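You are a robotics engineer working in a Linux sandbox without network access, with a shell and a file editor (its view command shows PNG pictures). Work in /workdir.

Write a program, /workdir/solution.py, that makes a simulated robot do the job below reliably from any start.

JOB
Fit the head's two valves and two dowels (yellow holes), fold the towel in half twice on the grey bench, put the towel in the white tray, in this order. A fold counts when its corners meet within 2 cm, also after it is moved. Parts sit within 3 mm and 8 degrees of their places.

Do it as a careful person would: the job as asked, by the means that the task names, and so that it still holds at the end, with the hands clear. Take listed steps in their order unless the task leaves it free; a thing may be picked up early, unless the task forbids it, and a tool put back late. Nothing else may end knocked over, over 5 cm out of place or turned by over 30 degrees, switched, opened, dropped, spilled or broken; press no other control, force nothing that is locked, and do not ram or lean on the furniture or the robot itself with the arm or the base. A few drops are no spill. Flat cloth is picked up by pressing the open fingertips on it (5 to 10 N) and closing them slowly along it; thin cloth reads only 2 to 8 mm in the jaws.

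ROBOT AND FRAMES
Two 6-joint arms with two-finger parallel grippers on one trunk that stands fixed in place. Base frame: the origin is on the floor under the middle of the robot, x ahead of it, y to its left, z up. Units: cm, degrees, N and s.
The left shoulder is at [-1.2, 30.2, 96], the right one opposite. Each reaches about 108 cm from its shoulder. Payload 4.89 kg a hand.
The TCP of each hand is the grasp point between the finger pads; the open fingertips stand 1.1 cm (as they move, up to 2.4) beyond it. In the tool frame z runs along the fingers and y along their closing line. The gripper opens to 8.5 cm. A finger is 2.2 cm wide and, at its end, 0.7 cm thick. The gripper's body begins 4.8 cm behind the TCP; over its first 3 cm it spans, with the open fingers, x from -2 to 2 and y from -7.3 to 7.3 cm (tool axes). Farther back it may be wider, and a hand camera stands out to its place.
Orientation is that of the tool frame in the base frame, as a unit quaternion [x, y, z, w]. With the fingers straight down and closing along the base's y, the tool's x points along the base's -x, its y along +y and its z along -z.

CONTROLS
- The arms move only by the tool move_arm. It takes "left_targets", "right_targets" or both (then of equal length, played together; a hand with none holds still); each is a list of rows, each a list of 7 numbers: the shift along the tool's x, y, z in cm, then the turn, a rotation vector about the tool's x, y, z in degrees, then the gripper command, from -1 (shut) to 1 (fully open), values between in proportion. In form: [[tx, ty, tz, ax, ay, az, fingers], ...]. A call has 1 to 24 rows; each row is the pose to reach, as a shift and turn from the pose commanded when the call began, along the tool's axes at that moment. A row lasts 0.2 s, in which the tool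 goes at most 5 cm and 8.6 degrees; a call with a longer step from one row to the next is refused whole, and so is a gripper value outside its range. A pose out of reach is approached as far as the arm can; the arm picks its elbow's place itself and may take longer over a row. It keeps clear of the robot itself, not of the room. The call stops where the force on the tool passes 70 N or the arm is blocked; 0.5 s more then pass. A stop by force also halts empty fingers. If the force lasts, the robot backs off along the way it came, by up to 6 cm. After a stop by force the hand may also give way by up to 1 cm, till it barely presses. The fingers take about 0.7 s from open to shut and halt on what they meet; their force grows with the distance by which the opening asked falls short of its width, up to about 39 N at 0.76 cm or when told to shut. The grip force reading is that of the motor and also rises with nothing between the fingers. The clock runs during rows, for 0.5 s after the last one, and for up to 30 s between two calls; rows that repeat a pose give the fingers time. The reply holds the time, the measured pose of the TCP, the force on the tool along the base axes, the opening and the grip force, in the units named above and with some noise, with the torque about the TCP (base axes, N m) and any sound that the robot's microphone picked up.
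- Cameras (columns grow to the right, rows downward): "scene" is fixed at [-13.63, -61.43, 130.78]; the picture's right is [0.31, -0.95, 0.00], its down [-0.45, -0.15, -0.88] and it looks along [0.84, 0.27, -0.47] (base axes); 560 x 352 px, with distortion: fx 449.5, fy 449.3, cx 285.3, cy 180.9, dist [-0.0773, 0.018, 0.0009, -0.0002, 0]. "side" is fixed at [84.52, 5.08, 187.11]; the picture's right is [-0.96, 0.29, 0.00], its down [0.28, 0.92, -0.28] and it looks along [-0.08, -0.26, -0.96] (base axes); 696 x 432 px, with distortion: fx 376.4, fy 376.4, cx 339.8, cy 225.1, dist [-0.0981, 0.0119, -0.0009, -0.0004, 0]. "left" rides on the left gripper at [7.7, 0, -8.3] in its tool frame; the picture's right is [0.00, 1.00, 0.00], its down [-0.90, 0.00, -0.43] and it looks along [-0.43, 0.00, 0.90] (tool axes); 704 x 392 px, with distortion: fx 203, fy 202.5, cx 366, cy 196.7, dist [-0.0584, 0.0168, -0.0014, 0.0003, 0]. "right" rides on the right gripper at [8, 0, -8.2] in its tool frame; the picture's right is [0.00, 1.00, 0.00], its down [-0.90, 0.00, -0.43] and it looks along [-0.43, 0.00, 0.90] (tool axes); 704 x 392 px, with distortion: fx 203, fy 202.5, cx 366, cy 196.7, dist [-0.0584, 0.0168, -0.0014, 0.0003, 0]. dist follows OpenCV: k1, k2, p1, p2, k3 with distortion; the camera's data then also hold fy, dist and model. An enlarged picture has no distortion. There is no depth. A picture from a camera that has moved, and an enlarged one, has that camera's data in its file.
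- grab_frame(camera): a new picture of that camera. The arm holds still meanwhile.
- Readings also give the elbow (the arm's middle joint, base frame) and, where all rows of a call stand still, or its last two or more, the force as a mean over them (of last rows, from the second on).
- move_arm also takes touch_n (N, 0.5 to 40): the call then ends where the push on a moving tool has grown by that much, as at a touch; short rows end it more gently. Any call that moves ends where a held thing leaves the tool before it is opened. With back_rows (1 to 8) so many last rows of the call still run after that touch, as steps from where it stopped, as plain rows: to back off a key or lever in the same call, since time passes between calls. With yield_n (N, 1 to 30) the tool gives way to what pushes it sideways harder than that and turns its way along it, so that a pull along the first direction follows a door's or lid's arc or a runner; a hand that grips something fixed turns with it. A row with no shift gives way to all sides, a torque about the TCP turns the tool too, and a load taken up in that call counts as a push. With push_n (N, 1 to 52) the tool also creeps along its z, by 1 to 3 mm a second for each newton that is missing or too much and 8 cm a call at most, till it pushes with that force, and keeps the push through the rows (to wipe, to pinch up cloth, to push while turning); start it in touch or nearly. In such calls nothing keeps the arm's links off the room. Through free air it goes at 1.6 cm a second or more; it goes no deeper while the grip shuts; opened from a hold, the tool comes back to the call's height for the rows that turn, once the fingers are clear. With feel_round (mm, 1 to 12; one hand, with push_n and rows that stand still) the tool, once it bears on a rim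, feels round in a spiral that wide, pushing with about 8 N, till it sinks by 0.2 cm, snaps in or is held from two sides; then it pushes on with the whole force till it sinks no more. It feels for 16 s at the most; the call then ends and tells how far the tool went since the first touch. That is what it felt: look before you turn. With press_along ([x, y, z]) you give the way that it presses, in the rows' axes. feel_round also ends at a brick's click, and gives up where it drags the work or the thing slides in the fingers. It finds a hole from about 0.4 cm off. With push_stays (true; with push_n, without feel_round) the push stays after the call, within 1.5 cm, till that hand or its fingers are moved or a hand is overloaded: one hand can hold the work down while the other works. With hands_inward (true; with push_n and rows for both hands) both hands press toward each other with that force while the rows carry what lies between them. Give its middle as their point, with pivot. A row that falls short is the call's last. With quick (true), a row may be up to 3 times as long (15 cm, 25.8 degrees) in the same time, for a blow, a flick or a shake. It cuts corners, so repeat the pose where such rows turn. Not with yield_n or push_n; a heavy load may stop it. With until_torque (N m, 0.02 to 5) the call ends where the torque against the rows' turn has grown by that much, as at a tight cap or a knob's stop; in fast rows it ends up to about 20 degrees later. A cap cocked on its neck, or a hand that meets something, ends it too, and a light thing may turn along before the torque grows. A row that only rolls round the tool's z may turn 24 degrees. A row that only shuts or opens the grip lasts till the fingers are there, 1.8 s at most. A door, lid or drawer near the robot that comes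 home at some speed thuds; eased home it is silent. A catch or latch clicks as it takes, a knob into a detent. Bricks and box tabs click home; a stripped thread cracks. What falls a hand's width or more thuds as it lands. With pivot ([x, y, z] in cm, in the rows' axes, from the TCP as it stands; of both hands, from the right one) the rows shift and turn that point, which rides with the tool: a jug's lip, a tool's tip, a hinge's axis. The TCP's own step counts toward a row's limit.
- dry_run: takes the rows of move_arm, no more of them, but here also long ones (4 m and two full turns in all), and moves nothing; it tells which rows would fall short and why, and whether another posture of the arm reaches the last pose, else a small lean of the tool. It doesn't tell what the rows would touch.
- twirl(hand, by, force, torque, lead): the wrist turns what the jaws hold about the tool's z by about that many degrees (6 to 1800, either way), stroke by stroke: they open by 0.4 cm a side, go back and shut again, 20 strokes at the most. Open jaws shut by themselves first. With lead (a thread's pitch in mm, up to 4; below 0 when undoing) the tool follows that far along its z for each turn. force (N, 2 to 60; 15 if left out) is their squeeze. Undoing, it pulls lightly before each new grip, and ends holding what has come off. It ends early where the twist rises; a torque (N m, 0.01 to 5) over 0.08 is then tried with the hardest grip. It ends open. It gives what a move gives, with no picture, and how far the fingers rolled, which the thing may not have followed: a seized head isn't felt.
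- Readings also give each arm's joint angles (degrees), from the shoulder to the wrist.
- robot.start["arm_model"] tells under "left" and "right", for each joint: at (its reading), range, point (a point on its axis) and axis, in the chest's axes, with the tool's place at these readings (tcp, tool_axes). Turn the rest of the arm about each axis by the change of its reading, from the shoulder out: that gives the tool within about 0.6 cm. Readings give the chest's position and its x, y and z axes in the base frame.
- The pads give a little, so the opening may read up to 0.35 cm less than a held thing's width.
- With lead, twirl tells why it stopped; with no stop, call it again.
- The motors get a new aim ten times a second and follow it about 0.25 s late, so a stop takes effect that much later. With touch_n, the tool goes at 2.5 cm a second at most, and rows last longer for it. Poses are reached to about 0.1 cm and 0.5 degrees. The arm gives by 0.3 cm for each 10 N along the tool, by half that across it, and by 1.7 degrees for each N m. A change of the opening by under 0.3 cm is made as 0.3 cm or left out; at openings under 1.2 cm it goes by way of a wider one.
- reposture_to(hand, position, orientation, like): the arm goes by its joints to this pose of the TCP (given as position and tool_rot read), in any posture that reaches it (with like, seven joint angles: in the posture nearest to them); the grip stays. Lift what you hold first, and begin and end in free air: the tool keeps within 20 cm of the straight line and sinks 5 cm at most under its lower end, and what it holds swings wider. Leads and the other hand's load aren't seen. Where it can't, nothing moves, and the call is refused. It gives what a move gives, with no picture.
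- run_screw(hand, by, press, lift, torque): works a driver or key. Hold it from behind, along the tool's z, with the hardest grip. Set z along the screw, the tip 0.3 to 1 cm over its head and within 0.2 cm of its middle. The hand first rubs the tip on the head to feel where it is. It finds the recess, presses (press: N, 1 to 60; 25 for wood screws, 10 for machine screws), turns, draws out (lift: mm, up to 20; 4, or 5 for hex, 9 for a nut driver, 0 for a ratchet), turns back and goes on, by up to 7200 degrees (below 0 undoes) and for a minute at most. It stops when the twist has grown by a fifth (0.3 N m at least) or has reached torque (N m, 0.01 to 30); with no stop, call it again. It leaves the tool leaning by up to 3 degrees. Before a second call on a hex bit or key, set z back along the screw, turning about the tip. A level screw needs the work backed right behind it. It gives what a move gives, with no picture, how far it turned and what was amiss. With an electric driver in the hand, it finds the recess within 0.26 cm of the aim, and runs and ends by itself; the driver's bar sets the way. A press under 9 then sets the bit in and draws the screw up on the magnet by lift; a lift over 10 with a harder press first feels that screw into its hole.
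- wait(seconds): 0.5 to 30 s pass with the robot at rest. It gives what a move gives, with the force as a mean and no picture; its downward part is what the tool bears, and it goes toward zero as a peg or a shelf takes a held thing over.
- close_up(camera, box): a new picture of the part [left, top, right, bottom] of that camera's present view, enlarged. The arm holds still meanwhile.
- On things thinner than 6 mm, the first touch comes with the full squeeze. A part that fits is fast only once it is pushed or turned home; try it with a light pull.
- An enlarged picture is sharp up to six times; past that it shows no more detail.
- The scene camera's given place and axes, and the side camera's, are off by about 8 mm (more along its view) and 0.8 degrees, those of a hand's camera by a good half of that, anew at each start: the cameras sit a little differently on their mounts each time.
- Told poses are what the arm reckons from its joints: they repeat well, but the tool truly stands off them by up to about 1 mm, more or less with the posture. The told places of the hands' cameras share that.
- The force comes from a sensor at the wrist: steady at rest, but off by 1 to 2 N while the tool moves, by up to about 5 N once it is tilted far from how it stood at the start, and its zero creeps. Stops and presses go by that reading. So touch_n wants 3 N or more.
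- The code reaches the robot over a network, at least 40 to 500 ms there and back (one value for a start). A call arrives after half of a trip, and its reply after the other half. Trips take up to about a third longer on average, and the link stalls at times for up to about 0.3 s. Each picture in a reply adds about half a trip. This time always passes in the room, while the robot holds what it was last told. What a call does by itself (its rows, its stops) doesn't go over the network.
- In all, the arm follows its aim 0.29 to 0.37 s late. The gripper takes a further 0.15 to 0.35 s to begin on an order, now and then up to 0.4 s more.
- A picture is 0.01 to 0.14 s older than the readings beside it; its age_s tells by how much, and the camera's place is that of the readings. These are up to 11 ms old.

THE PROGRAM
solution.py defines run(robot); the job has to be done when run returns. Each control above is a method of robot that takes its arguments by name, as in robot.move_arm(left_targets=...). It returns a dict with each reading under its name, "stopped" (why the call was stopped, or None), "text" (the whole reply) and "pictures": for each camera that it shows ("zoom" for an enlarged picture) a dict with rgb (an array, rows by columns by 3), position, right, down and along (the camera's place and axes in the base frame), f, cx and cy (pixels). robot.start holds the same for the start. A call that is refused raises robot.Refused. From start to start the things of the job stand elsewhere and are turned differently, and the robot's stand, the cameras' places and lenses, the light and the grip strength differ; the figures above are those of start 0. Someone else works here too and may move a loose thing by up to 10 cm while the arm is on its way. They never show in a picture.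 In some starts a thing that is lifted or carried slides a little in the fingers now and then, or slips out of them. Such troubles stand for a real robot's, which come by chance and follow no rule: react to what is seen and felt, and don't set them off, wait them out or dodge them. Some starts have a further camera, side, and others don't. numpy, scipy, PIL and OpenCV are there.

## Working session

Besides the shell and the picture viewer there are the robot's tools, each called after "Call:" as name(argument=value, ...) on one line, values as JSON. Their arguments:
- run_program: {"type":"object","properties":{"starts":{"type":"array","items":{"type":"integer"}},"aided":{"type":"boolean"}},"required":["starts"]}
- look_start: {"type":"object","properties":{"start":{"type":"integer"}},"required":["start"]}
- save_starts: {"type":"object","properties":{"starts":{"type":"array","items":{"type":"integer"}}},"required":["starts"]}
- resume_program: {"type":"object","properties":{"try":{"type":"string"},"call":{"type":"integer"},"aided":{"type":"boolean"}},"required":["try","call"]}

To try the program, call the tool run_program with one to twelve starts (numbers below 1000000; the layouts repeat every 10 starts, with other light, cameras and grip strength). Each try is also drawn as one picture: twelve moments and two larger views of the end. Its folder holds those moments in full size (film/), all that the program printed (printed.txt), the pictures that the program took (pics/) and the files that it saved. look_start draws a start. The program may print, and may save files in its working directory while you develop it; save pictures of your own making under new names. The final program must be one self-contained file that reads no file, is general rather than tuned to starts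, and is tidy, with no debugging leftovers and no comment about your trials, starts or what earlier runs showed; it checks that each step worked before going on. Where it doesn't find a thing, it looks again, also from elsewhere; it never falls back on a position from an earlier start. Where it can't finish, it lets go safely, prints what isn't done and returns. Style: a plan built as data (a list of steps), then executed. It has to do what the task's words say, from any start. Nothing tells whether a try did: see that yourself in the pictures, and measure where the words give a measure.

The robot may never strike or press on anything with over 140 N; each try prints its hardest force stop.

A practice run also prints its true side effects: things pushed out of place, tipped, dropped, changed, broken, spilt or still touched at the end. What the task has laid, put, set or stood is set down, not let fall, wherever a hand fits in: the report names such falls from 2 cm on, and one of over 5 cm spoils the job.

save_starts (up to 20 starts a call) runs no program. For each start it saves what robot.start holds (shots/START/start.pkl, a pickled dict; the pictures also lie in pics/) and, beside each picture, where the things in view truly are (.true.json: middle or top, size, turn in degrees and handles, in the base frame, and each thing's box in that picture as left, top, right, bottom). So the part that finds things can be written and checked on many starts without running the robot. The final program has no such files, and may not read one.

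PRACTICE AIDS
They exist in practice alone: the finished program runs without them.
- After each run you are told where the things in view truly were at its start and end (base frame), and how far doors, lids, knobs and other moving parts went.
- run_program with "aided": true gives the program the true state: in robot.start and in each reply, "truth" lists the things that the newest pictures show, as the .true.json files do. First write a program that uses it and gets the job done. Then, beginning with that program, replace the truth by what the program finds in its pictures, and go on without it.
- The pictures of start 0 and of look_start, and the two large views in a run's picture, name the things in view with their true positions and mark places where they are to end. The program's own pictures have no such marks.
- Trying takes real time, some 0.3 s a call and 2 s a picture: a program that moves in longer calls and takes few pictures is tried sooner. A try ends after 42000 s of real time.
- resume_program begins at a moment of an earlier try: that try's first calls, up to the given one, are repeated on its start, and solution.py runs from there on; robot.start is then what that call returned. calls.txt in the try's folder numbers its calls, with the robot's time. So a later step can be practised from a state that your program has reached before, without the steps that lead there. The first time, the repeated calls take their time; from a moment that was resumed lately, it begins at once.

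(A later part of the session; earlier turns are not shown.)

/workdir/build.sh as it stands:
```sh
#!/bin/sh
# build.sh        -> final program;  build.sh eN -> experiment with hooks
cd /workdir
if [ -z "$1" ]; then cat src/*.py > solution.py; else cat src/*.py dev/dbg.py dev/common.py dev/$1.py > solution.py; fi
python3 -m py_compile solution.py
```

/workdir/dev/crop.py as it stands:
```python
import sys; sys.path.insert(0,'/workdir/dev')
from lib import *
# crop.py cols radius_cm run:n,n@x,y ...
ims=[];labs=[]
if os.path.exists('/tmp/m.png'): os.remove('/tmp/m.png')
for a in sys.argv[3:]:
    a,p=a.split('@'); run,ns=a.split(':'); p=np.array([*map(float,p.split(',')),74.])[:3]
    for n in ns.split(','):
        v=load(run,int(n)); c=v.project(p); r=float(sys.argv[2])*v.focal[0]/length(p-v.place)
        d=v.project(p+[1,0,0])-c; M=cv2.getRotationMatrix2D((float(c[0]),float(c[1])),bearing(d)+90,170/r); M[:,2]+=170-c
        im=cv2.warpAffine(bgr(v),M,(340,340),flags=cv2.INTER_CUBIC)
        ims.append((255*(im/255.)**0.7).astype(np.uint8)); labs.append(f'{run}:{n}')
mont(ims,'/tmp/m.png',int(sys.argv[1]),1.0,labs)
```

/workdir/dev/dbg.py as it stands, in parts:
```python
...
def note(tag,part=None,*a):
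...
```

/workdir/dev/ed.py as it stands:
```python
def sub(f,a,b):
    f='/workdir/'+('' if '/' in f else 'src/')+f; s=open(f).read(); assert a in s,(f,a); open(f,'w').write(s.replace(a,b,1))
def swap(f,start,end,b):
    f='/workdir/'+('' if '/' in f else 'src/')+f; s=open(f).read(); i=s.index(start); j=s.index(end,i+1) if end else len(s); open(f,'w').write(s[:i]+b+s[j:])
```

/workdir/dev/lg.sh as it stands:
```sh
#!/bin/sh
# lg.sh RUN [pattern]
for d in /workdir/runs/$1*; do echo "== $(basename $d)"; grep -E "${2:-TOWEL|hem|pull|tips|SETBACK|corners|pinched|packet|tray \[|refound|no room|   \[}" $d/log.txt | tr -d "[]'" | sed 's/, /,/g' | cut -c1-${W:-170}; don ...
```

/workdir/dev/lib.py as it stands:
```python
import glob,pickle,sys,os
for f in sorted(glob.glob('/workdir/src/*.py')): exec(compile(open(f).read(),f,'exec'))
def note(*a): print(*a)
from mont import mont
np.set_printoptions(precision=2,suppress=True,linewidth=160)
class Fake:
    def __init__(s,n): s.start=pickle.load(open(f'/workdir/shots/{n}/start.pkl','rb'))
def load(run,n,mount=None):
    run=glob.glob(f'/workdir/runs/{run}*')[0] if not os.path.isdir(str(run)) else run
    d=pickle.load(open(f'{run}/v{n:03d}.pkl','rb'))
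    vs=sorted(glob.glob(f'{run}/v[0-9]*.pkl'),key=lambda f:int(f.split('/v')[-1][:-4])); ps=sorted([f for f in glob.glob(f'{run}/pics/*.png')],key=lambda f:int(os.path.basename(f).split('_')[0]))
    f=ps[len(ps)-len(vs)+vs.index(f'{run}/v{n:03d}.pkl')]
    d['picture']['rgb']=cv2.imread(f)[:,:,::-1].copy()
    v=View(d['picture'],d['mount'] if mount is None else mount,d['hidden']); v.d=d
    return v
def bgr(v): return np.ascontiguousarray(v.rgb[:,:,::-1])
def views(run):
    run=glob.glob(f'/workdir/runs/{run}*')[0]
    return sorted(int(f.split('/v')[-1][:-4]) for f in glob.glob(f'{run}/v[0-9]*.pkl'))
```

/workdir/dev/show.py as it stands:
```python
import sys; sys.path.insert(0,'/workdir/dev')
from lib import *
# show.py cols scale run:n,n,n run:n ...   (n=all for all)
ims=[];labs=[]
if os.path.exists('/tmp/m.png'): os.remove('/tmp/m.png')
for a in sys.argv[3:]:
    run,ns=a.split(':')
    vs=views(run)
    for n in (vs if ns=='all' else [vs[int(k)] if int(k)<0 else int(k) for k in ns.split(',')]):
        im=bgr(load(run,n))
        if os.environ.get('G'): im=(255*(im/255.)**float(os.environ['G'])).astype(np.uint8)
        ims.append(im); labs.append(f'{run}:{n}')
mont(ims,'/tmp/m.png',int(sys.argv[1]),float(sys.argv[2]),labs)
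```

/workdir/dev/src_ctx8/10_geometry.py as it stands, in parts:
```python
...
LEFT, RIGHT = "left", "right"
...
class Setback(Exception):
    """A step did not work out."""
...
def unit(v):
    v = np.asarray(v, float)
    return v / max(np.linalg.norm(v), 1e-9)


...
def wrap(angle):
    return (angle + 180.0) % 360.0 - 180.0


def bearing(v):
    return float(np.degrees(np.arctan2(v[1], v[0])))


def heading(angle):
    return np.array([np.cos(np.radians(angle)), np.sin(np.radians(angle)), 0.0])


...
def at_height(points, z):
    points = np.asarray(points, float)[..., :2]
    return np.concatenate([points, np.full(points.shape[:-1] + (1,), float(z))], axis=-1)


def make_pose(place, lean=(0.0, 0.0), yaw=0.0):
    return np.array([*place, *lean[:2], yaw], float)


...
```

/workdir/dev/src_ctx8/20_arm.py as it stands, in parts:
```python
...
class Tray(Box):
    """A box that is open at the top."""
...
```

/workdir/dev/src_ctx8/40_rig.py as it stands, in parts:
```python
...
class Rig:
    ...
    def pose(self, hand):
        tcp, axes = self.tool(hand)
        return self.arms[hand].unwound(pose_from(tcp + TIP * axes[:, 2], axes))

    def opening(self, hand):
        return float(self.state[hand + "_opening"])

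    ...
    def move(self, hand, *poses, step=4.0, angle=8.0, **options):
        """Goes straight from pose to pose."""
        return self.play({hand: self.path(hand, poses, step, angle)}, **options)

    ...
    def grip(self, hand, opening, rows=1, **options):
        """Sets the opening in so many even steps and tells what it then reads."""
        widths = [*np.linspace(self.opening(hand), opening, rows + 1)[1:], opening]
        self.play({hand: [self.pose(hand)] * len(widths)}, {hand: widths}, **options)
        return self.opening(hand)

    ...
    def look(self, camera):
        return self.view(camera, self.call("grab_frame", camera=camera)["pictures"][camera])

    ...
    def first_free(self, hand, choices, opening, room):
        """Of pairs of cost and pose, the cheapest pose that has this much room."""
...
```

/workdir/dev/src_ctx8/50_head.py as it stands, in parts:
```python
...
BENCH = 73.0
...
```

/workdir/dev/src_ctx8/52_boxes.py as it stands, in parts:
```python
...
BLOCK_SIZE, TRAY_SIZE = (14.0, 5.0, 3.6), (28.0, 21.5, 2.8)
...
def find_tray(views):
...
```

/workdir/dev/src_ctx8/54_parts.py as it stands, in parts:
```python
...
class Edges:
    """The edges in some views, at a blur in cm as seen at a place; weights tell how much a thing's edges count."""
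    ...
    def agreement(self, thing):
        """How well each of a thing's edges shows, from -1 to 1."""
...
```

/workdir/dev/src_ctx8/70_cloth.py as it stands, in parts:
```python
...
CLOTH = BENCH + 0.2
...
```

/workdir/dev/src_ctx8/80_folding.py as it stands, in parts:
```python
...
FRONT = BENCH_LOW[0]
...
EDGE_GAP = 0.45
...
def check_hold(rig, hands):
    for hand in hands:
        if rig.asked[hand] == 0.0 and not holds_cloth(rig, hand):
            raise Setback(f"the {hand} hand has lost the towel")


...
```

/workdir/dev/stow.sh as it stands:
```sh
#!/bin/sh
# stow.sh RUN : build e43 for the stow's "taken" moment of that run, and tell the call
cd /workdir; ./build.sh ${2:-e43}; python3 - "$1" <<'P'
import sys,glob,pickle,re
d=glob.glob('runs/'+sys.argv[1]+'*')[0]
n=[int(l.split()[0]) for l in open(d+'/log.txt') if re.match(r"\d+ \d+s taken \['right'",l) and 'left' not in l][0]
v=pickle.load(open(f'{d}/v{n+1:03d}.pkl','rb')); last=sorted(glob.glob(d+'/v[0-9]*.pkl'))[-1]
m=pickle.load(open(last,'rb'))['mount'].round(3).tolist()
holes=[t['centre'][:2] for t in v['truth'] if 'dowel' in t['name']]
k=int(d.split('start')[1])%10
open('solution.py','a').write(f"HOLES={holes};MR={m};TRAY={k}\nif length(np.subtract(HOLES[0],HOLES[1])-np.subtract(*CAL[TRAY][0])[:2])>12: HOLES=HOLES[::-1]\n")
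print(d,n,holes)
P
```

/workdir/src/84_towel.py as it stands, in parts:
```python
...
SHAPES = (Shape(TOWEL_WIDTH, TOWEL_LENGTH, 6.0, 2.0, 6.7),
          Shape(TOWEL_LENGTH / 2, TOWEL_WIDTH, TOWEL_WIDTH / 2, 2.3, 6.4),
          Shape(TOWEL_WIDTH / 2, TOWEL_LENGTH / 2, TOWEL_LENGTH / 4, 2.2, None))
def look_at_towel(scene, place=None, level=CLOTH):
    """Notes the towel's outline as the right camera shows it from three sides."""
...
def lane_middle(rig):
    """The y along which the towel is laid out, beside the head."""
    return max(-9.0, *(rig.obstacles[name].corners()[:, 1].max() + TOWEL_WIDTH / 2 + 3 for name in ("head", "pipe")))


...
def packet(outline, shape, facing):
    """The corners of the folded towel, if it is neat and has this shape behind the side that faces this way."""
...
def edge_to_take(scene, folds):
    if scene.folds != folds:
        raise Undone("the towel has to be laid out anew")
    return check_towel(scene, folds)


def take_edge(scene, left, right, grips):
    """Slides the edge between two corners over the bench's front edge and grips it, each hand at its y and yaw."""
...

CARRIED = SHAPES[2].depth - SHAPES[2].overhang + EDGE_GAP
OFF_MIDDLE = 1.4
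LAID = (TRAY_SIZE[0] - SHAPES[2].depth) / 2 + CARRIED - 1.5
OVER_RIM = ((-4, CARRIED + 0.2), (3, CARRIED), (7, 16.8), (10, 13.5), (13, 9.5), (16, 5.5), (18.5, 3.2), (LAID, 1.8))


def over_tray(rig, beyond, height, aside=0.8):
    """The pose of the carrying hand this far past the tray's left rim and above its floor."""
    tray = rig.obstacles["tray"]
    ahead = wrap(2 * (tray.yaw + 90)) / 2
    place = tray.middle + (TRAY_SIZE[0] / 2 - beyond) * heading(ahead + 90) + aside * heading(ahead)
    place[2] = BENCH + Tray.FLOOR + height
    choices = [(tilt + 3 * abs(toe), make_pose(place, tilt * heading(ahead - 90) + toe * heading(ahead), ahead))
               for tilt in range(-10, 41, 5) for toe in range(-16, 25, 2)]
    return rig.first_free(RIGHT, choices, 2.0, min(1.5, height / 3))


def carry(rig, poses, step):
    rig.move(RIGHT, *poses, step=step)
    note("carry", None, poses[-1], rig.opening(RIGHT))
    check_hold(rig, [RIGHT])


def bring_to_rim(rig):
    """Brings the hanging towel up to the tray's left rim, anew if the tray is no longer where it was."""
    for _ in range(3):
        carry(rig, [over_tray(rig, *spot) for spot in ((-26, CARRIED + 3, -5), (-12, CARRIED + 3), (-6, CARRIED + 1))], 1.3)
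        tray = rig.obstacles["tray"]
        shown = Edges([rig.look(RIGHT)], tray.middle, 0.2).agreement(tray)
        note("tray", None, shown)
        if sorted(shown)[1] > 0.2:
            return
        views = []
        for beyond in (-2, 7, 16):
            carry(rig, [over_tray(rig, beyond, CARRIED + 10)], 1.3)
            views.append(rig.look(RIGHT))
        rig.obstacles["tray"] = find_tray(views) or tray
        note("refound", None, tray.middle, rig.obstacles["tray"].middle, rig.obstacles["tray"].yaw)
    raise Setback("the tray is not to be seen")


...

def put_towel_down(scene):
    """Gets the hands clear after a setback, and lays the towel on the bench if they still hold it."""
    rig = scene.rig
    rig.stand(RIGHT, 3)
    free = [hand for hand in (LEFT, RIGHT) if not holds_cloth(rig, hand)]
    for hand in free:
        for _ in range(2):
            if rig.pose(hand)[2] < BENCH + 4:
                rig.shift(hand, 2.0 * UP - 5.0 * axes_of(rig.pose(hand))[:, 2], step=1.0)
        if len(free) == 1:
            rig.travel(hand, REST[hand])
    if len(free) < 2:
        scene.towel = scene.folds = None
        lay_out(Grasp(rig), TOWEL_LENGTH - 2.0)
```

Call:
resume_program(try="072_start48", call=474, aided=true)

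```text
start 48: the program ran to its end; ended at 1043 s after 22 calls; force stops 0; side effects: none; picture: runs/075_start48/film.png
truly, at the start (base frame, cm): scraped cylinder head middle [71.2, -43.4, 78.0], turned -162.0 degrees; big lapped valve middle [63.7, -71.4, 73.8], turned 120.0 degrees; small lapped valve middle [57.3, -61.9, 73.3], turned 70.0 degrees; dowel sleeve middle [71.7, -60.0, 77.6], turned -95.0 degrees; dowel sleeve middle [71.4, -63.4, 77.6], turned -95.0 degrees; towel middle [72.9, -8.4, 74.8], its own corners [[71.3, -12.4, 73.1], [81.4, -16.8, 75.7], [85.6, -1.4, 73.1], [61.6, 1.9, 73.1]], 33% lying open; grey bench top [83.4, -28.8, 73.0], turned -90.0 degrees; white tray top [96.8, -51.6, 73.4], turned -92.0 degrees; valve block middle [76.3, -62.2, 75.2], turned -95.0 degrees
truly, at the end (base frame, cm): scraped cylinder head middle [71.8, -42.2, 78.0], turned -164.0 degrees; big lapped valve middle [71.2, -42.3, 77.8], turned -6.0 degrees; small lapped valve middle [70.5, -39.4, 77.7], turned -81.0 degrees; dowel sleeve middle [67.5, -38.0, 83.2], turned -58.0 degrees; dowel sleeve middle [74.5, -43.8, 83.2], turned -155.0 degrees; towel middle [97.3, -51.3, 73.9], its own corners [[105.6, -42.0, 73.9], [102.5, -42.4, 73.5], [103.4, -42.4, 73.5], [105.9, -42.7, 73.9]], 26% lying open; grey bench top [83.4, -28.8, 73.0], turned -90.0 degrees; white tray top [96.8, -51.6, 73.4], turned -92.0 degrees; white tray middle [96.8, -51.6, 74.4], turned -92.0 degrees; valve block middle [76.3, -62.2, 75.2], turned -95.0 degrees
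```

```bash
cd /workdir && W=200 dev/lg.sh 075 "carry|TOWEL|packet|tray|SETB"
```

```text
== 075_start48
2 1008s carry 68.89,-10.4,96.38,0.0,0.0,-90.0 0.32
  TOWEL  71.7,-17.6,78.4,69.3,-16.2,77.9,70.6,-17.5,78.3,71.4,-17.1,78.3 0.05 98.5 SPREAD 2.82
5 1017s carry 98.3,-31.64,93.25,10.34,9.64,-2.0 0.29
  TOWEL  104.8,-32.9,75.2,103.9,-33.7,74.9,104.2,-33.8,75.0,104.7,-33.3,75.2 0.07 95.5 SPREAD 1.24
7 1017s tray 0.71,0.77,0.7,0.73
9 1027s carry 97.35,-58.67,75.2,4.0,-0.14,-2.0 0.32
  TOWEL  105.6,-42.0,73.9,102.5,-42.4,73.5,103.4,-42.5,73.5,105.9,-42.7,73.9 0.24 77.5 SPREAD 3.44
12 1032s carry 97.28,-60.67,81.4,3.65,-10.13,-2.0 1.6
  TOWEL  105.6,-42.0,73.9,102.5,-42.4,73.5,103.4,-42.4,73.5,105.9,-42.7,73.9 0.26 75.5 SPREAD 3.44
  TOWEL  105.6,-42.0,73.9,102.5,-42.4,73.5,103.4,-42.4,73.5,105.9,-42.7,73.9 0.26 75.5 SPREAD 3.44
20 1042s packet 88.58,-60.71,102.33,-62.77,105.6,-42.18,91.18,-40.42 -0.79,0.24,-0.17,-0.14 -0.32 0.63 0.0
```

```bash
cd /workdir && python3 dev/crop.py 3 16 075:16,18,20@97,-52; cp /tmp/m.png /tmp/m1.png; G=0.7 python3 dev/show.py 2 0.8 075:3,6,10,13;  dev/stow.sh 072_start48 e43
```

```text
runs/072_start48 474 [[67.5, -38.0], [74.5, -43.8]]
```

View /tmp/m1.png

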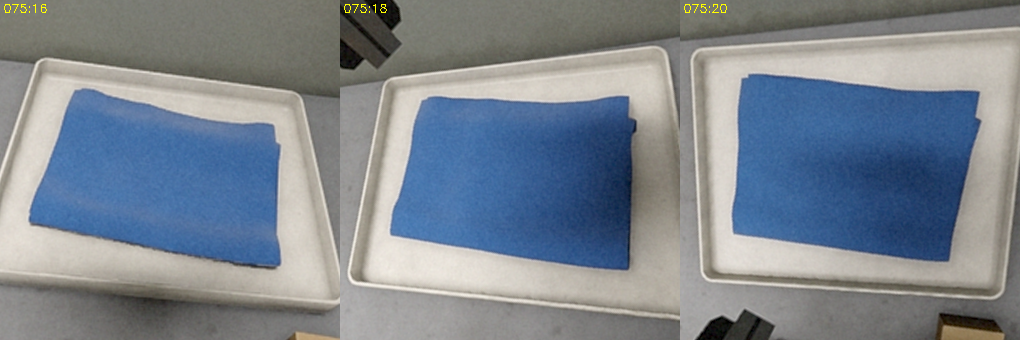

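View /tmp/m.png

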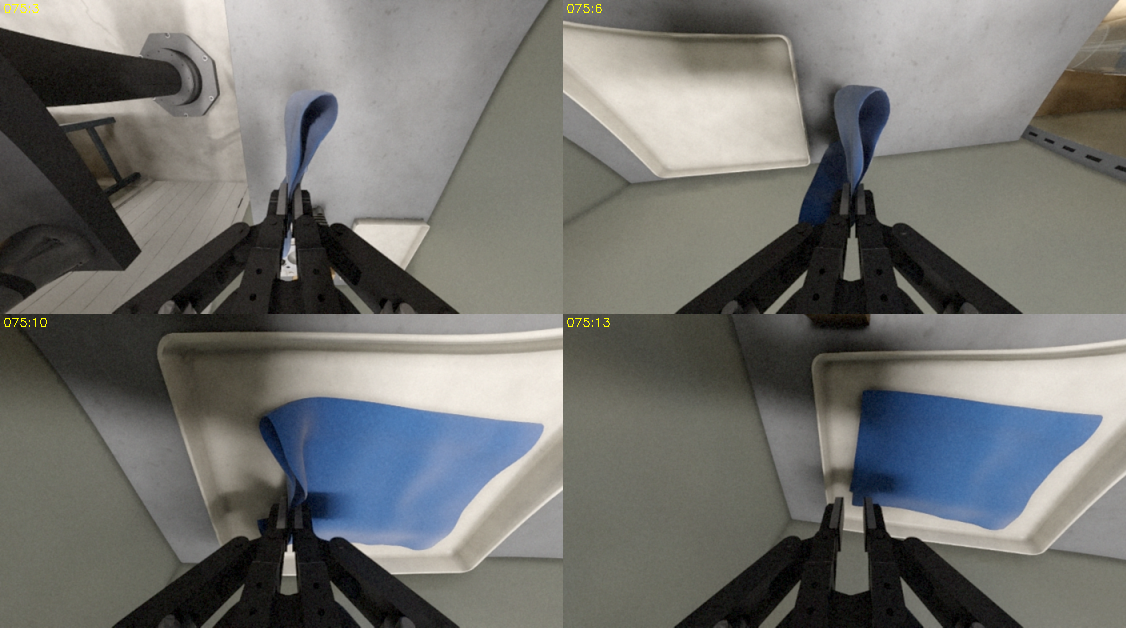

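Call:
resume_program(try="072_start48", call=474, aided=true)

```text
start 48: the program ran to its end; ended at 1054 s after 47 calls; force stops 0; side effects: none; picture: runs/076_start48/film.png
truly, at the start (base frame, cm): scraped cylinder head middle [71.2, -43.4, 78.0], turned -162.0 degrees; big lapped valve middle [63.7, -71.4, 73.8], turned 120.0 degrees; small lapped valve middle [57.3, -61.9, 73.3], turned 70.0 degrees; dowel sleeve middle [71.7, -60.0, 77.6], turned -95.0 degrees; dowel sleeve middle [71.4, -63.4, 77.6], turned -95.0 degrees; towel middle [72.9, -8.4, 74.8], its own corners [[71.3, -12.4, 73.1], [81.4, -16.8, 75.7], [85.6, -1.4, 73.1], [61.6, 1.9, 73.1]], 33% lying open; grey bench top [83.4, -28.8, 73.0], turned -90.0 degrees; white tray top [96.8, -51.6, 73.4], turned -92.0 degrees; valve block middle [76.3, -62.2, 75.2], turned -95.0 degrees
truly, at the end (base frame, cm): scraped cylinder head middle [71.8, -42.2, 78.0], turned -164.0 degrees; big lapped valve middle [71.2, -42.3, 77.8], turned -6.0 degrees; small lapped valve middle [70.5, -39.4, 77.7], turned -81.0 degrees; dowel sleeve middle [67.5, -38.0, 83.2], turned -58.0 degrees; dowel sleeve middle [74.5, -43.8, 83.2], turned -155.0 degrees; towel middle [97.5, -51.4, 73.8], its own corners [[105.8, -42.3, 73.9], [105.5, -42.8, 73.5], [106.4, -43.0, 73.7], [106.0, -42.7, 73.9]], 26% lying open; grey bench top [83.4, -28.8, 73.0], turned -90.0 degrees; white tray top [96.8, -51.6, 73.4], turned -92.0 degrees; white tray middle [96.8, -51.6, 74.4], turned -92.0 degrees; valve block middle [76.3, -62.2, 75.2], turned -95.0 degrees
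```

```bash
cd /workdir && W=200 dev/lg.sh 076 "carry|TOWEL|packet|tray|SETB"
```

```text
== 076_start48
2 1003s carry 57.89,-10.4,75.53,25.0,0.0,-90.0
  TOWEL  75.2,-17.2,73.6,75.1,-16.5,73.1,74.9,-17.5,73.2,75.3,-16.6,73.4 0.24 77.2 SPREAD 1.02
4 1005s carry 60.89,-10.4,78.53,0.0,0.0,-90.0
  TOWEL  75.2,-17.2,73.6,75.1,-16.5,73.1,74.9,-17.5,73.2,75.3,-16.6,73.4 0.2 80.6 SPREAD 1.02
6 1008s carry 68.89,-10.4,89.38,0.0,0.0,-90.0
  TOWEL  74.3,-17.3,73.2,73.6,-16.6,73.1,73.4,-17.6,73.2,74.1,-16.8,73.2 0.1 91.5 SPREAD 1.06
8 1010s carry 68.89,-10.4,96.38,0.0,0.0,-90.0
  TOWEL  71.7,-17.5,78.4,69.2,-16.0,77.8,70.8,-17.3,78.2,71.6,-17.0,78.3 0.05 98.5 SPREAD 2.98
10 1015s carry 93.2,-11.45,95.25,8.34,9.71,-2.0
  TOWEL  100.4,-12.5,77.5,99.5,-13.1,77.2,100.1,-13.3,77.3,100.4,-12.8,77.5 0.06 97.6 SPREAD 1.12
12 1018s carry 98.51,-25.64,95.25,12.34,9.58,-2.0
  TOWEL  105.3,-27.1,77.5,104.3,-27.9,77.1,104.6,-28.0,77.2,105.2,-27.6,77.5 0.07 97.7 SPREAD 1.34
14 1020s carry 98.3,-31.64,93.25,10.34,9.64,-2.0
  TOWEL  105.1,-32.3,75.3,104.3,-33.3,75.0,104.7,-33.6,75.1,105.1,-33.0,75.3 0.07 95.6 SPREAD 1.37
15 1020s tray 0.75,0.77,0.68,0.72
17 1022s carry 98.23,-33.64,92.45,8.34,9.71,-2.0
  TOWEL  104.7,-35.0,74.4,104.0,-35.8,74.1,104.4,-36.2,74.2,104.8,-35.6,74.4 0.07 94.7 SPREAD 1.25
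19 1025s carry 97.98,-40.63,92.25,8.34,9.71,-2.0
  TOWEL  107.1,-37.2,75.5,106.3,-37.5,75.3,107.2,-37.6,75.7,107.0,-37.4,75.6 0.09 94.6 SPREAD 0.99
21 1027s carry 97.84,-44.63,90.2,6.35,9.78,-2.0
  TOWEL  106.9,-36.7,75.5,106.2,-37.2,75.2,107.1,-37.2,75.6,106.8,-37.0,75.5 0.13 92.5 SPREAD 0.98
23 1029s carry 97.74,-47.63,86.9,6.35,9.78,-2.0
  TOWEL  106.9,-36.6,75.9,106.2,-37.0,75.5,107.1,-37.1,75.8,106.8,-36.9,75.9 0.17 89.2 SPREAD 0.95
25 1031s carry 97.63,-50.63,82.9,4.35,9.85,-2.0
  TOWEL  106.5,-40.9,73.9,106.2,-41.4,73.5,107.0,-41.6,73.7,106.6,-41.3,73.9 0.17 85.2 SPREAD 0.88
27 1033s carry 97.53,-53.63,78.9,4.17,4.86,-2.0
  TOWEL  106.5,-40.8,73.9,106.2,-41.4,73.5,107.0,-41.6,73.6,106.6,-41.3,73.9 0.2 81.1 SPREAD 0.99
29 1035s carry 97.44,-56.13,76.6,1.82,-5.07,-2.0
  TOWEL  106.3,-41.2,73.9,106.0,-41.7,73.5,106.8,-41.9,73.7,106.4,-41.6,73.9 0.22 78.9 SPREAD 0.88
31 1036s carry 97.35,-58.67,75.2,4.0,-0.14,-2.0
  TOWEL  105.8,-42.3,73.9,105.5,-42.8,73.5,106.4,-43.0,73.7,106.0,-42.7,73.9 0.24 77.5 SPREAD 0.94
34 1040s carry 97.32,-59.67,76.4,3.82,-5.14,-2.0
  TOWEL  105.8,-42.3,73.9,105.5,-42.8,73.5,106.4,-43.0,73.7,106.0,-42.7,73.9 0.26 75.0 SPREAD 0.94
36 1041s carry 97.28,-60.67,76.9,1.48,-15.06,-2.0
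  TOWEL  105.8,-42.3,73.9,105.5,-42.8,73.5,106.4,-43.0,73.7,106.0,-42.7,73.9 0.26 75.0 SPREAD 0.94
38 1043s carry 97.28,-60.67,81.4,3.65,-10.13,-2.0
  TOWEL  105.8,-42.3,73.9,105.5,-42.8,73.5,106.4,-43.0,73.7,106.0,-42.7,73.9 0.26 75.0 SPREAD 0.94
  TOWEL  105.8,-42.3,73.9,105.5,-42.8,73.5,106.4,-43.0,73.7,106.0,-42.7,73.9 0.26 75.0 SPREAD 0.94
45 1054s packet 88.35,-60.64,102.5,-62.96,106.02,-42.57,91.4,-40.31 -0.36,0.09,0.1,-0.05 -0.35 0.27 0.0
```

```bash
cd /workdir && sed -n 1,258p src/40_rig.py; sed -n 1,60p src/10_geometry.py
```

```text
# ---------------------------------------------------------------- the robot

HUBS = {LEFT: (62.0, 5.0), RIGHT: (62.0, -42.0)}
CAREFUL_BELOW = 86.0


def finger_outlines(opening):
    """Corner sets, in tool axes from the shut fingertips, of what a hand's camera sees of it."""
    end, gap = -tip_retreat(opening), opening / 2
    parts = [list(itertools.product((-2.2, 2.2), (-4.2, 4.2), (-7.0, -9.5)))]
    for side in (-1, 1):
        pad = [(gap - 0.15, end + 0.2), (gap + 0.9, end + 0.2), (gap + 1.5, end - 0.6),
               (gap + 1.6, end - 4.2), (gap - 0.15, end - 4.2)]
        links = [(gap - 0.2, end - 3.7), (gap + 3.3, end - 4.2), (7.3, -9.0), (0.8, -9.0)]
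        parts.append([(x, side * y, z) for x in (-1.3, 1.3) for y, z in pad])
        parts.append([(x, side * y, z) for x in (-2.1, 2.1) for y, z in links])
    return [np.array(part, float) for part in parts]


def exposure(poses):
    """How long a way takes, weighted by how far a load would fall and how near to the bench's front edge."""
    path = np.vstack([between(a, b, 4.0, 8.0) for a, b in zip(poses, poses[1:])])
    height, inside = path[:, 2] - BENCH, path[:, 0] - BENCH_LOW[0]
    return np.sum(0.02 * height + 1 / (1 + np.exp((inside - 3 - 0.6 * height) / 3)))


def low_ways(start, goal):
    """Ways that keep low till they are well over the bench."""
    for ahead, aside, lift, rise in itertools.product((0, 6, 12, 20), (-4, 0, 4, 10, 20), (0, 3.5), (0, 6, 12)):
        inland = shifted(start, (ahead, aside, lift))
        top = max(inland[2] + rise, goal[2])
        for shares, short in itertools.product(((0, 0), (0, 1), (0.12, 0.12), (0.5, 0.7), (1, 1)), (0.0, 0.3)):
            low, high = start[3:] + np.outer(shares, (goal - start)[3:])
            yield [shifted(start, lift * UP), np.r_[inland[:3], low], np.r_[inland[:2], top, high],
                   np.r_[goal[:2] + short * (inland - goal)[:2], top, goal[3:]], goal]


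class Rig:
    """The robot's controls in terms of poses in the base frame."""

    def __init__(self, robot):
        self.robot, self.state = robot, robot.start
        chest = np.array(robot.start["chest position"], float)
        self.arms = {hand: Arm(robot.start["arm_model"][hand], chest) for hand in (LEFT, RIGHT)}
        self.asked = {hand: self.opening(hand) for hand in self.arms}
        self.mounts = {hand: np.zeros(6) for hand in self.arms}
        self.obstacles = {}

    def call(self, control, **arguments):
        reply = getattr(self.robot, control)(**arguments)
        if "left_position" in reply and "right_position" in reply:
            self.state = reply
        return reply

    def tool(self, hand):
        axes = Rotation.from_quat(self.state[hand + "_tool_rot"]).as_matrix()
        return np.array(self.state[hand + "_position"], float), axes

    def pose(self, hand):
        tcp, axes = self.tool(hand)
        return self.arms[hand].unwound(pose_from(tcp + TIP * axes[:, 2], axes))

    def opening(self, hand):
        return float(self.state[hand + "_opening"])

    def force(self, hand):
        return np.array(self.state[hand + "_contact_force"], float)

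    def row(self, hand, pose, opening):
        tcp, axes = self.tool(hand)
        goal = axes_of(pose)
        shift = axes.T @ (pose[:3] - TIP * goal[:, 2] - tcp)
        fingers = np.clip(2 * opening / FULL_OPENING - 1, -1, 1)
        return [round(float(v), 4) for v in (*shift, *turn_of(axes.T @ goal), fingers)]

    def play(self, paths, openings=None, **options):
        """Runs through one pose a row, for one hand or both. Tells why it stopped early, or None."""
        count = len(next(iter(paths.values())))
        calls = -(-count // 22)
        for part in np.array_split(np.arange(count), calls):
            targets = {}
            for hand, path in paths.items():
                widths = (openings or {}).get(hand, [self.asked[hand]] * count)
                targets[hand + "_targets"] = [self.row(hand, path[k], widths[k]) for k in part]
                self.asked[hand] = widths[part[-1]]
            reply = self.call("move_arm", **targets, **options)
            stopped = reply["stopped"] or next((key for key in reply if "out of reach" in key), None)
            if stopped:
                return stopped
        return None

    def path(self, hand, poses, step=4.0, angle=8.0):
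        stations = [self.pose(hand)] + [self.arms[hand].unwound(pose) for pose in poses]
        return np.vstack([between(a, b, step, angle) for a, b in zip(stations, stations[1:])])

    def move(self, hand, *poses, step=4.0, angle=8.0, **options):
        """Goes straight from pose to pose."""
        return self.play({hand: self.path(hand, poses, step, angle)}, **options)

    def move_both(self, goals, step=3.0, angle=8.0, **options):
        """Takes the hands through their lists of poses in step with each other."""
        paths = {hand: [self.pose(hand)] for hand in goals}
        for poses in zip(*goals.values()):
            ends = {hand: self.arms[hand].unwound(pose) for hand, pose in zip(goals, poses)}
            count = max(len(between(paths[hand][-1], ends[hand], step, angle)) for hand in goals)
            for hand, path in paths.items():
                path.extend(np.linspace(path[-1], ends[hand], count + 1)[1:])
        return self.play({hand: path[1:] for hand, path in paths.items()}, **options)

    def shift(self, hand, by, **options):
        return self.move(hand, shifted(self.pose(hand), np.asarray(by, float)), **options)

    def grip(self, hand, opening, rows=1, **options):
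        """Sets the opening in so many even steps and tells what it then reads."""
        widths = [*np.linspace(self.opening(hand), opening, rows + 1)[1:], opening]
        self.play({hand: [self.pose(hand)] * len(widths)}, {hand: widths}, **options)
        return self.opening(hand)

    def stand(self, hand, rows, **options):
        return self.play({hand: [self.pose(hand)] * rows}, **options)

    def surroundings(self, hand, without=()):
        """All that this hand and its arm keep clear of, the other arm included."""
        things = [thing for name, thing in self.obstacles.items() if name not in without]
        other = LEFT if hand == RIGHT else RIGHT
        spheres = self.arms[other].spheres(self.pose(other), self.opening(other))
        if spheres is not None and other not in without:
            things.append(Spheres(spheres + [0, 0, 0, 0.5]))
        return things

    def clearance(self, hand, pose, opening, without=()):
        arm = self.arms[hand]
        return arm.clearance(arm.unwound(pose), opening, self.surroundings(hand, without))

    def route(self, hand, goal, opening):
        """Of some simple ways to the goal that keep clear of everything, the shortest or the safest for a load."""
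        arm, things = self.arms[hand], self.surroundings(hand)
        start, goal = self.pose(hand), arm.unwound(goal)
        margins = [np.clip(arm.clearance(pose, opening, things) - 0.2, -9.0, 2.0) for pose in (start, goal)]
        if margins[1] < -0.2:
            raise Setback(f"the {hand} hand has no room at {np.round(goal[:3])}")

        @functools.cache
        def is_clear(a, b):
            for pose in between(np.array(a), np.array(b), 2.0, 6.0)[::-1]:
                needed = min(2.0, *(margin + 0.1 * length(pose[:2] - end[:2])
                                    for margin, end in zip(margins, (start, goal))))
                if arm.clearance(pose, opening, things) < needed:
                    return False
            return True

        def withdrawn(pose, rise, inward=0.0, leaning=1.0):
            return make_pose([*(pose[:2] + inward * (HUBS[hand] - pose[:2])), pose[2] + rise],
                             leaning * pose[3:5], pose[5])

        ways = [[goal]]
        for manner in itertools.product((0, 5, 12, 22), (0.0, 0.25, 0.6, 1.0, (1.0, 0.0)), (1.0, 0.0)):
            first, last = withdrawn(start, *manner), withdrawn(goal, *manner)
            ways += [[first, goal], [last, goal], [(first + last) / 2, goal], [first, last, goal]]
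            ways.append([withdrawn(start, manner[0]), first, last, withdrawn(goal, manner[0]), goal])
        ways.sort(key=lambda way: sum(length(b[:3] - a[:3]) + 1 for a, b in zip([start] + way, way)))
        if len(arm.load):
            ways = sorted([*ways, *low_ways(start, goal)], key=lambda way: exposure([start, *way]))
        for way in ways:
            if all(is_clear(tuple(a), tuple(b)) for a, b in zip([start] + way, way)):
                return way
        raise Setback(f"the {hand} hand has no clear way to {np.round(goal[:3])}")

    def unwind(self, hand):
        """Rolls the hand back a little if its last joint is near an end of its range."""
        roll = self.state[hand + "_joint angles"][-1] * (1 if hand == LEFT else -1)
        if abs(roll) > 168:
            self.play({hand: self.pose(hand) - np.outer([7, 14, 21], [0, 0, 0, 0, 0, np.sign(roll)])})

    def travel(self, hand, goal, opening=None):
        """Goes to a pose through free air, feeling its way where it comes down among the things on the bench."""
        self.unwind(hand)
        path = self.path(hand, self.route(hand, goal, max(self.opening(hand), opening or 0.0)))
        if opening is not None:
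            self.asked[hand] = opening
        free = 1 + max(np.flatnonzero((path[:, 2] > CAREFUL_BELOW) | (path[:, 0] < BENCH_LOW[0])), default=len(path))
        stopped = self.play({hand: path[:free]})
        if not stopped and free < len(path):
            stopped = self.play({hand: path[free:]}, touch_n=12)
        if stopped or length(self.pose(hand)[:3] - goal[:3]) > 1.0:
            raise Setback(f"the {hand} hand did not arrive ({stopped or 'out of reach'})")

    def view(self, camera, picture):
        hidden = []
        for hand, arm in self.arms.items():
            pose, opening = self.pose(hand), self.opening(hand)
            spheres = arm.spheres(pose, opening)
            if hand == camera:
                hidden += [pose[:3] + part @ axes_of(pose).T for part in finger_outlines(opening)]
            elif spheres is not None:
                hidden += [sphere[:3] + 0.85 * sphere[3] * CUBE for sphere in spheres]
        return View(picture, self.mounts.get(camera, np.zeros(6)), hidden)

    def look(self, camera):
        return self.view(camera, self.call("grab_frame", camera=camera)["pictures"][camera])

    def lens(self, hand, pose):
        """The view, without a new picture, that a hand's camera has at a pose."""
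        start, picture = self.robot.start, dict(self.robot.start["pictures"][hand])
        axes = axes_of(pose)
        change = axes @ Rotation.from_quat(start[hand + "_tool_rot"]).as_matrix().T
        offset = np.subtract(picture["position"], start[hand + "_position"])
        picture.update({k: change @ picture[k] for k in ("right", "down", "along")})
        picture["position"] = pose[:3] - TIP * axes[:, 2] + change @ offset
        return View(picture, self.mounts[hand])

    def share_seen(self, hand, pose, points):
        """The share of the points that a hand's camera sees at a pose, past its fingers and their load."""
        load = np.vstack([sphere[:3] + sphere[3] * CUBE for sphere in self.arms[hand].load])
        lens = self.lens(hand, pose)
        lens.hidden = [pose[:3] + part @ axes_of(pose).T for part in [load, *finger_outlines(self.opening(hand))]]
        return lens.sample(lens.open_part(), points).mean()

    def zoom(self, hand, place, radius):
        """An enlarged picture of what lies within the radius of a place."""
        lens = self.lens(hand, self.pose(hand))
        pixels = lens.project(place + radius * np.vstack([lens.axes.T, -lens.axes.T]))
        size = np.array(lens.rgb.shape[1::-1])
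        low = np.clip(pixels.min(axis=0), 0, size - 40)
        high = np.clip(pixels.max(axis=0), low + 40, size)
        reply = self.call("close_up", camera=hand, box=[int(v) for v in (*low, *high)])
        return self.view(hand, reply["pictures"]["zoom"])

    def facing(self, hand, place, distance, lean, yaw, off_axis=(0.0, 0.0)):
        """The pose at which a hand's camera has the place at this distance and off its axis."""
        lens = self.lens(hand, make_pose((0, 0, 0), lean, yaw))
        return make_pose(place - lens.place - distance * lens.axes @ unit([*off_axis, 1.0]), lean, yaw)

    def inspect(self, hand, points, distance, wish, unlike=(), rise=0.25):
        """An enlarged picture of the points, from where they are in sight along about the wished way."""
        place = points.mean(axis=0)
        choices = []
        for lean_x, lean_y, yaw in itertools.product(range(-15, 46, 10), range(-35, 36, 10), range(-120, 121, 30)):
            pose = self.facing(hand, place, distance, (lean_x, lean_y), yaw, (0.0, -rise))
            eye = self.lens(hand, pose).place
            way = unit(place - eye)
            sight = points[:, None] - np.arange(1.5, 13, 0.8)[:, None] * way
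            hidden = np.any([thing.distance(sight) < 0.1 for thing in self.obstacles.values()
                             if isinstance(thing, Box)], axis=(0, 2)).mean()
            alike = sum(max(0.0, 0.5 - length(way - unit(place - view.place))) for view in unlike)
            effort = 0.002 * length(pose[3:] - self.pose(hand)[3:])
            choices.append((length(way - unit(wish)) + 2 * hidden + 2 * alike + effort, pose))
        self.travel(hand, self.first_free(hand, choices, self.opening(hand), 1.2))
        return self.zoom(hand, place, np.linalg.norm(points - place, axis=1).max() + 1.5)

    def first_free(self, hand, choices, opening, room):
        """Of pairs of cost and pose, the cheapest pose that has this much room."""
        for _, pose in sorted(choices, key=lambda choice: choice[0]):
            if self.clearance(hand, pose, opening) > room:
                return pose
        raise Setback(f"the {hand} hand has no room")


"""Fits two valves and two dowels into a cylinder head, folds a towel twice and lays it in a tray.

Units are cm, degrees and N. A pose is [x, y, z, lean_x, lean_y, yaw]: the place of the shut
fingertips, how far the fingers point from straight down toward +x and +y, and their roll.
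"""
import functools
import itertools
from collections import namedtuple

import cv2
import numpy as np
from scipy import ndimage
from scipy.optimize import least_squares, minimize
from scipy.spatial.transform import Rotation

# ---------------------------------------------------------------- geometry

LEFT, RIGHT = "left", "right"
UP = np.array([0.0, 0.0, 1.0])
FINGERS_DOWN = np.diag([-1.0, 1.0, -1.0])
CUBE = np.array(list(itertools.product((-1.0, 1.0), repeat=3)))
TIP = 2.4
FULL_OPENING = 8.53


class Setback(Exception):
    """A step did not work out."""


class Undone(Setback):
    """What the step before has done no longer holds."""


def unit(v):
    v = np.asarray(v, float)
    return v / max(np.linalg.norm(v), 1e-9)


def length(v):
    return float(np.linalg.norm(v))


def cross(a, b):
    return np.array([a[1] * b[2] - a[2] * b[1], a[2] * b[0] - a[0] * b[2], a[0] * b[1] - a[1] * b[0]])


def wrap(angle):
    return (angle + 180.0) % 360.0 - 180.0


def bearing(v):
    return float(np.degrees(np.arctan2(v[1], v[0])))


def heading(angle):
    return np.array([np.cos(np.radians(angle)), np.sin(np.radians(angle)), 0.0])


def turn(rotation_vector):
    return cv2.Rodrigues(np.radians(np.asarray(rotation_vector, float)))[0]
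```

```bash
cd /workdir && cp src/84_towel.py dev/old_84_rimbrush.txt; grep -n "^REST" -A1 src/*.py; cat > dev/p1.py <<'E'
from ed import *
f='84_towel.py'
swap(f,'CARRIED = SHAPES','def put_towel_down','''CARRIED = SHAPES[2].depth - SHAPES[2].overhang + EDGE_GAP
LAID = (TRAY_SIZE[0] - SHAPES[2].depth) / 2 + CARRIED - 1.5
OFF_MIDDLE, TOWING = 1.4, 8.0


def towing_pose(rig, place, height, way):
    """The most upright pose, this high over the bench, of the hand that draws the towel this way."""
    place = at_height(place, BENCH + height)
    choices = [(tilt + 3 * abs(toe), make_pose(place, tilt * heading(way) + toe * heading(way + 90), way + 90))
               for tilt in range(-10, 41, 5) for toe in range(-16, 25, 2)]
    return rig.first_free(RIGHT, choices, 2.0, min(1.5, (height - Tray.FLOOR) / 3))


def over_tray(rig, beyond, height):
    """The pose of the carrying hand this far past the tray's left rim."""
    tray = rig.obstacles["tray"]
    way = wrap(2 * (tray.yaw + 90)) / 2 - 90
    return towing_pose(rig, tray.middle + (beyond - TRAY_SIZE[0] / 2) * heading(way) + 0.3 * heading(way + 90), height, way)


def carry(rig, poses, step):
    rig.move(RIGHT, *poses, step=step)
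    note("carry", None, poses[-1], rig.opening(RIGHT))
    check_hold(rig, [RIGHT])


def way_to_rim(rig, y):
    """Poses that draw the hanging towel over the bench's front edge, which smooths it, and in a bow to the tray."""
    start, end = np.array([FRONT + 13, y]), over_tray(rig, -7, TOWING)[:2]
    poses, middle = [towing_pose(rig, (FRONT - 5, y), TOWING, 0)], start - [CARRIED / 2, 0]
    for angle in range(0, 91, 10):
        place = start + (end - start) * ([0, 1] + heading(angle - 90)[:2])
        middle = place - CARRIED / 2 * unit(place - middle)
        poses.append(towing_pose(rig, place, TOWING, bearing(place - middle)))
    return [*poses, over_tray(rig, -2, TOWING)]


def bring_to_rim(rig):
    """Brings the hanging towel up to the tray's left rim, anew if the tray is no longer where it was."""
    y = lane_middle(rig) + 6
    for _ in range(3):
        carry(rig, [towing_pose(rig, (FRONT + x, y), CARRIED + 4, way) for x, way in ((12, -90), (-5, 0))], 1.3)
        carry(rig, way_to_rim(rig, y), 1.0)
        tray = rig.obstacles["tray"]
        shown = Edges([rig.look(RIGHT)], tray.middle, 0.2).agreement(tray)
        note("tray", None, shown)
        if sorted(shown)[1] > 0.2:
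            return
        views = []
        for beyond in (16, 7, -2, -22):
            carry(rig, [over_tray(rig, beyond, CARRIED + 10)], 1.3)
            views.append(rig.look(RIGHT))
        rig.obstacles["tray"] = find_tray(views) or tray
        note("refound", None, tray.middle, rig.obstacles["tray"].middle, rig.obstacles["tray"].yaw)
    raise Setback("the tray is not to be seen")


def stow(scene):
    """Takes the folded towel by its short closed side and draws it over the rim into the tray."""
    rig = scene.rig
    take_edge(scene, *edge_to_take(scene, 2), {RIGHT: (-OFF_MIDDLE, -90)})
    peeling = (((1, 0, 2), 25), ((4, 0, 5), 0), ((12, 0, CARRIED - 3), 0), ((12, 0, CARRIED + 4), 0))
    carry(rig, [make_pose(rig.pose(RIGHT)[:3] + shift, (lean, 0), -90) for shift, lean in peeling], 1.3)
    bring_to_rim(rig)
    carry(rig, [over_tray(rig, *spot) for spot in ((4, TOWING), (9, 6.5), (13, 5), (17, 3.8), (LAID, 2.2))], 1.0)
    rig.grip(RIGHT, 1.6)
    carry(rig, [over_tray(rig, *spot) for spot in ((LAID + 1, 3.4), (LAID + 2, 3.9), (LAID + 2, 8.4))], 0.7)
    tray = rig.obstacles["tray"]
    corners = packet(look_at_towel(scene, tray.middle, CLOTH + Tray.FLOOR + 0.4), SHAPES[2], -90)
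    if (np.abs((corners - tray.middle) @ tray.axes) > tray.half).any():
        raise Setback("the towel does not lie within the tray")


''')
E
python3 dev/p1.py; dev/stow.sh 072_start48 e43
```

```text
src/56_scene.py:7:REST = {LEFT: make_pose((42, 20, 100)), RIGHT: make_pose((50, -50, 105))}
src/56_scene.py-8-LOOKOUTS = np.array([(58, -52, 104, 15, 0, 0), (66, -64, 100, 0, -18, 90), (88, -64, 100, 12, -18, 90),
runs/072_start48 474 [[67.5, -38.0], [74.5, -43.8]]
```

Call:
resume_program(try="072_start48", call=474, aided=true)

```text
start 48: the program ran to its end; ended at 1075 s after 63 calls; force stops 0; side effects: none; picture: runs/077_start48/film.png
truly, at the start (base frame, cm): scraped cylinder head middle [71.2, -43.4, 78.0], turned -162.0 degrees; big lapped valve middle [63.7, -71.4, 73.8], turned 120.0 degrees; small lapped valve middle [57.3, -61.9, 73.3], turned 70.0 degrees; dowel sleeve middle [71.7, -60.0, 77.6], turned -95.0 degrees; dowel sleeve middle [71.4, -63.4, 77.6], turned -95.0 degrees; towel middle [72.9, -8.4, 74.8], its own corners [[71.3, -12.4, 73.1], [81.4, -16.8, 75.7], [85.6, -1.4, 73.1], [61.6, 1.9, 73.1]], 33% lying open; grey bench top [83.4, -28.8, 73.0], turned -90.0 degrees; white tray top [96.8, -51.6, 73.4], turned -92.0 degrees; valve block middle [76.3, -62.2, 75.2], turned -95.0 degrees
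truly, at the end (base frame, cm): scraped cylinder head middle [71.8, -42.2, 78.0], turned -164.0 degrees; big lapped valve middle [71.2, -42.3, 77.8], turned -6.0 degrees; small lapped valve middle [70.5, -39.4, 77.7], turned -81.0 degrees; dowel sleeve middle [67.5, -38.0, 83.2], turned -58.0 degrees; dowel sleeve middle [74.5, -43.8, 83.2], turned -155.0 degrees; towel middle [96.9, -51.7, 73.7], its own corners [[104.8, -42.2, 73.9], [104.6, -42.8, 73.5], [105.8, -43.0, 73.6], [105.2, -42.9, 74.0]], 27% lying open; grey bench top [83.4, -28.8, 73.0], turned -90.0 degrees; white tray top [96.8, -51.6, 73.4], turned -92.0 degrees; white tray middle [96.8, -51.6, 74.4], turned -92.0 degrees; valve block middle [76.3, -62.2, 75.2], turned -95.0 degrees
```

```bash
cd /workdir && W=200 dev/lg.sh 077 "carry|TOWEL|packet|tray|SETB" | tail -n +8 | paste - - | sed 's/ [0-9]*s carry//; s/TOWEL//'
```

```text
8 68.89,-10.4,96.38,0.0,0.0,-90.0	    71.5,-17.3,78.4,69.2,-15.9,77.9,70.7,-17.3,78.4,71.4,-17.0,78.4 0.05 98.6 SPREAD 2.74
10 69.3,-3.0,95.85,-0.0,10.0,0.0	    76.2,-1.9,77.7,74.7,-3.3,77.2,76.1,-2.2,77.5,76.0,-2.0,77.6 0.06 98.0 SPREAD 2.11
12 52.3,-3.0,95.85,-10.0,0.0,90.0	    51.0,3.8,77.7,52.6,2.5,77.2,51.4,3.9,77.6,51.1,3.6,77.6 0.06 97.9 SPREAD 2.12
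14 52.3,-3.0,81.0,-10.0,0.0,90.0	    50.8,3.8,62.9,52.4,2.5,62.4,51.2,3.9,62.7,50.9,3.6,62.8 0.06 83.1 SPREAD 2.12
16 70.3,-3.0,81.0,-10.0,0.0,90.0	    57.6,4.7,73.5,58.0,4.2,73.1,58.4,5.5,73.2,58.1,4.9,73.5 0.19 83.2 SPREAD 1.36
18 75.08,-3.42,81.0,-10.0,0.3,88.31	    61.8,4.3,73.5,62.2,3.8,73.1,62.6,5.1,73.2,62.3,4.5,73.5 0.19 83.0 SPREAD 1.36
20 79.72,-4.67,81.0,-9.94,1.08,83.81	    67.1,4.0,73.5,67.5,3.5,73.1,67.9,4.7,73.2,67.7,4.2,73.5 0.2 83.2 SPREAD 1.27
22 84.07,-6.7,81.0,-9.76,2.17,77.46	    72.5,3.3,73.5,72.8,2.7,73.1,73.4,3.9,73.2,73.0,3.4,73.5 0.2 83.1 SPREAD 1.35
24 88.0,-9.46,81.0,-4.7,1.72,69.89	    78.1,2.0,73.5,78.4,1.4,73.1,79.1,2.5,73.2,78.7,2.0,73.5 0.19 83.1 SPREAD 1.31
26 91.39,-12.87,81.0,0.0,0.0,61.51	    83.3,0.0,73.5,83.5,-0.7,73.1,84.3,0.3,73.2,83.8,-0.1,73.5 0.19 83.2 SPREAD 1.28
28 94.14,-16.81,81.0,3.97,-3.04,52.59	    88.7,-3.1,73.4,88.8,-3.8,73.1,89.9,-3.0,73.2,89.3,-3.3,73.5 0.18 83.2 SPREAD 1.36
30 96.17,-21.18,81.0,6.86,-7.28,43.32	    93.2,-6.8,73.4,93.2,-7.5,73.1,94.3,-6.9,73.2,93.7,-7.1,73.5 0.18 83.1 SPREAD 1.26
32 97.41,-25.83,81.0,8.35,-12.46,33.82	    97.1,-11.3,73.4,96.9,-12.0,73.1,98.2,-11.6,73.2,97.5,-11.7,73.5 0.18 83.2 SPREAD 1.36
34 97.83,-30.62,81.0,3.65,1.64,24.16	    99.8,-15.4,73.4,99.6,-16.1,73.1,100.9,-15.9,73.2,100.3,-15.9,73.5 0.19 83.5 SPREAD 1.32
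36 97.66,-35.62,81.0,2.35,9.92,-2.0	    103.1,-21.0,73.4,102.8,-21.6,73.1,104.1,-21.6,73.2,103.5,-21.5,73.5 0.2 83.0 SPREAD 1.3
37 1046s tray 0.34,0.63,0.16,0.64	39 97.45,-41.62,81.0,2.35,9.92,-2.0
    105.1,-27.0,73.4,104.7,-27.5,73.1,106.0,-27.8,73.2,105.4,-27.6,73.5 0.21 83.1 SPREAD 1.34	41 97.27,-46.61,79.5,2.35,9.92,-2.0
    105.2,-31.6,73.3,104.7,-32.1,73.1,106.0,-32.5,73.1,105.4,-32.2,73.5 0.22 81.7 SPREAD 1.36	43 97.13,-50.61,78.0,2.35,9.92,-2.0
    104.9,-36.1,76.2,104.5,-36.2,75.7,105.8,-36.6,76.2,105.2,-36.6,76.4 0.21 80.1 SPREAD 1.45	45 97.0,-54.61,76.8,2.17,4.93,-2.0
    105.0,-38.8,73.9,104.7,-39.4,73.5,105.9,-39.7,73.6,105.4,-39.5,73.9 0.23 79.0 SPREAD 1.31	47 96.85,-58.66,75.2,2.0,-0.07,-2.0
    104.8,-42.2,73.9,104.6,-42.8,73.5,105.8,-43.0,73.6,105.2,-42.9,74.0 0.24 77.5 SPREAD 1.32	50 96.82,-59.66,76.4,1.82,-5.07,-2.0
    104.8,-42.2,73.9,104.6,-42.8,73.5,105.8,-43.0,73.6,105.2,-42.9,74.0 0.27 75.0 SPREAD 1.32	52 96.78,-60.65,76.9,1.65,-10.06,-2.0
    104.8,-42.2,73.9,104.6,-42.8,73.5,105.8,-43.0,73.6,105.2,-42.9,74.0 0.27 75.0 SPREAD 1.32	54 96.78,-60.65,81.4,1.48,-15.06,-2.0
    104.8,-42.2,73.9,104.6,-42.8,73.5,105.8,-43.0,73.6,105.2,-42.9,74.0 0.27 75.0 SPREAD 1.32	  TOWEL  104.8,-42.2,73.9,104.6,-42.8,73.5,105.8,-43.0,73.6,105.2,-42.9,74.0 0.27 75.0 SPREAD 1.32
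61 1074s packet 88.17,-61.21,102.32,-63.08,105.37,-42.48,90.41,-40.9 -0.43,0.23,0.34,-0.16 -0.51 0.17 0.0	
```

```bash
cd /workdir && dev/stow.sh 072_start46 e46
```

```text
runs/072_start46 461 [[72.6, -47.2], [69.1, -38.8]]
```

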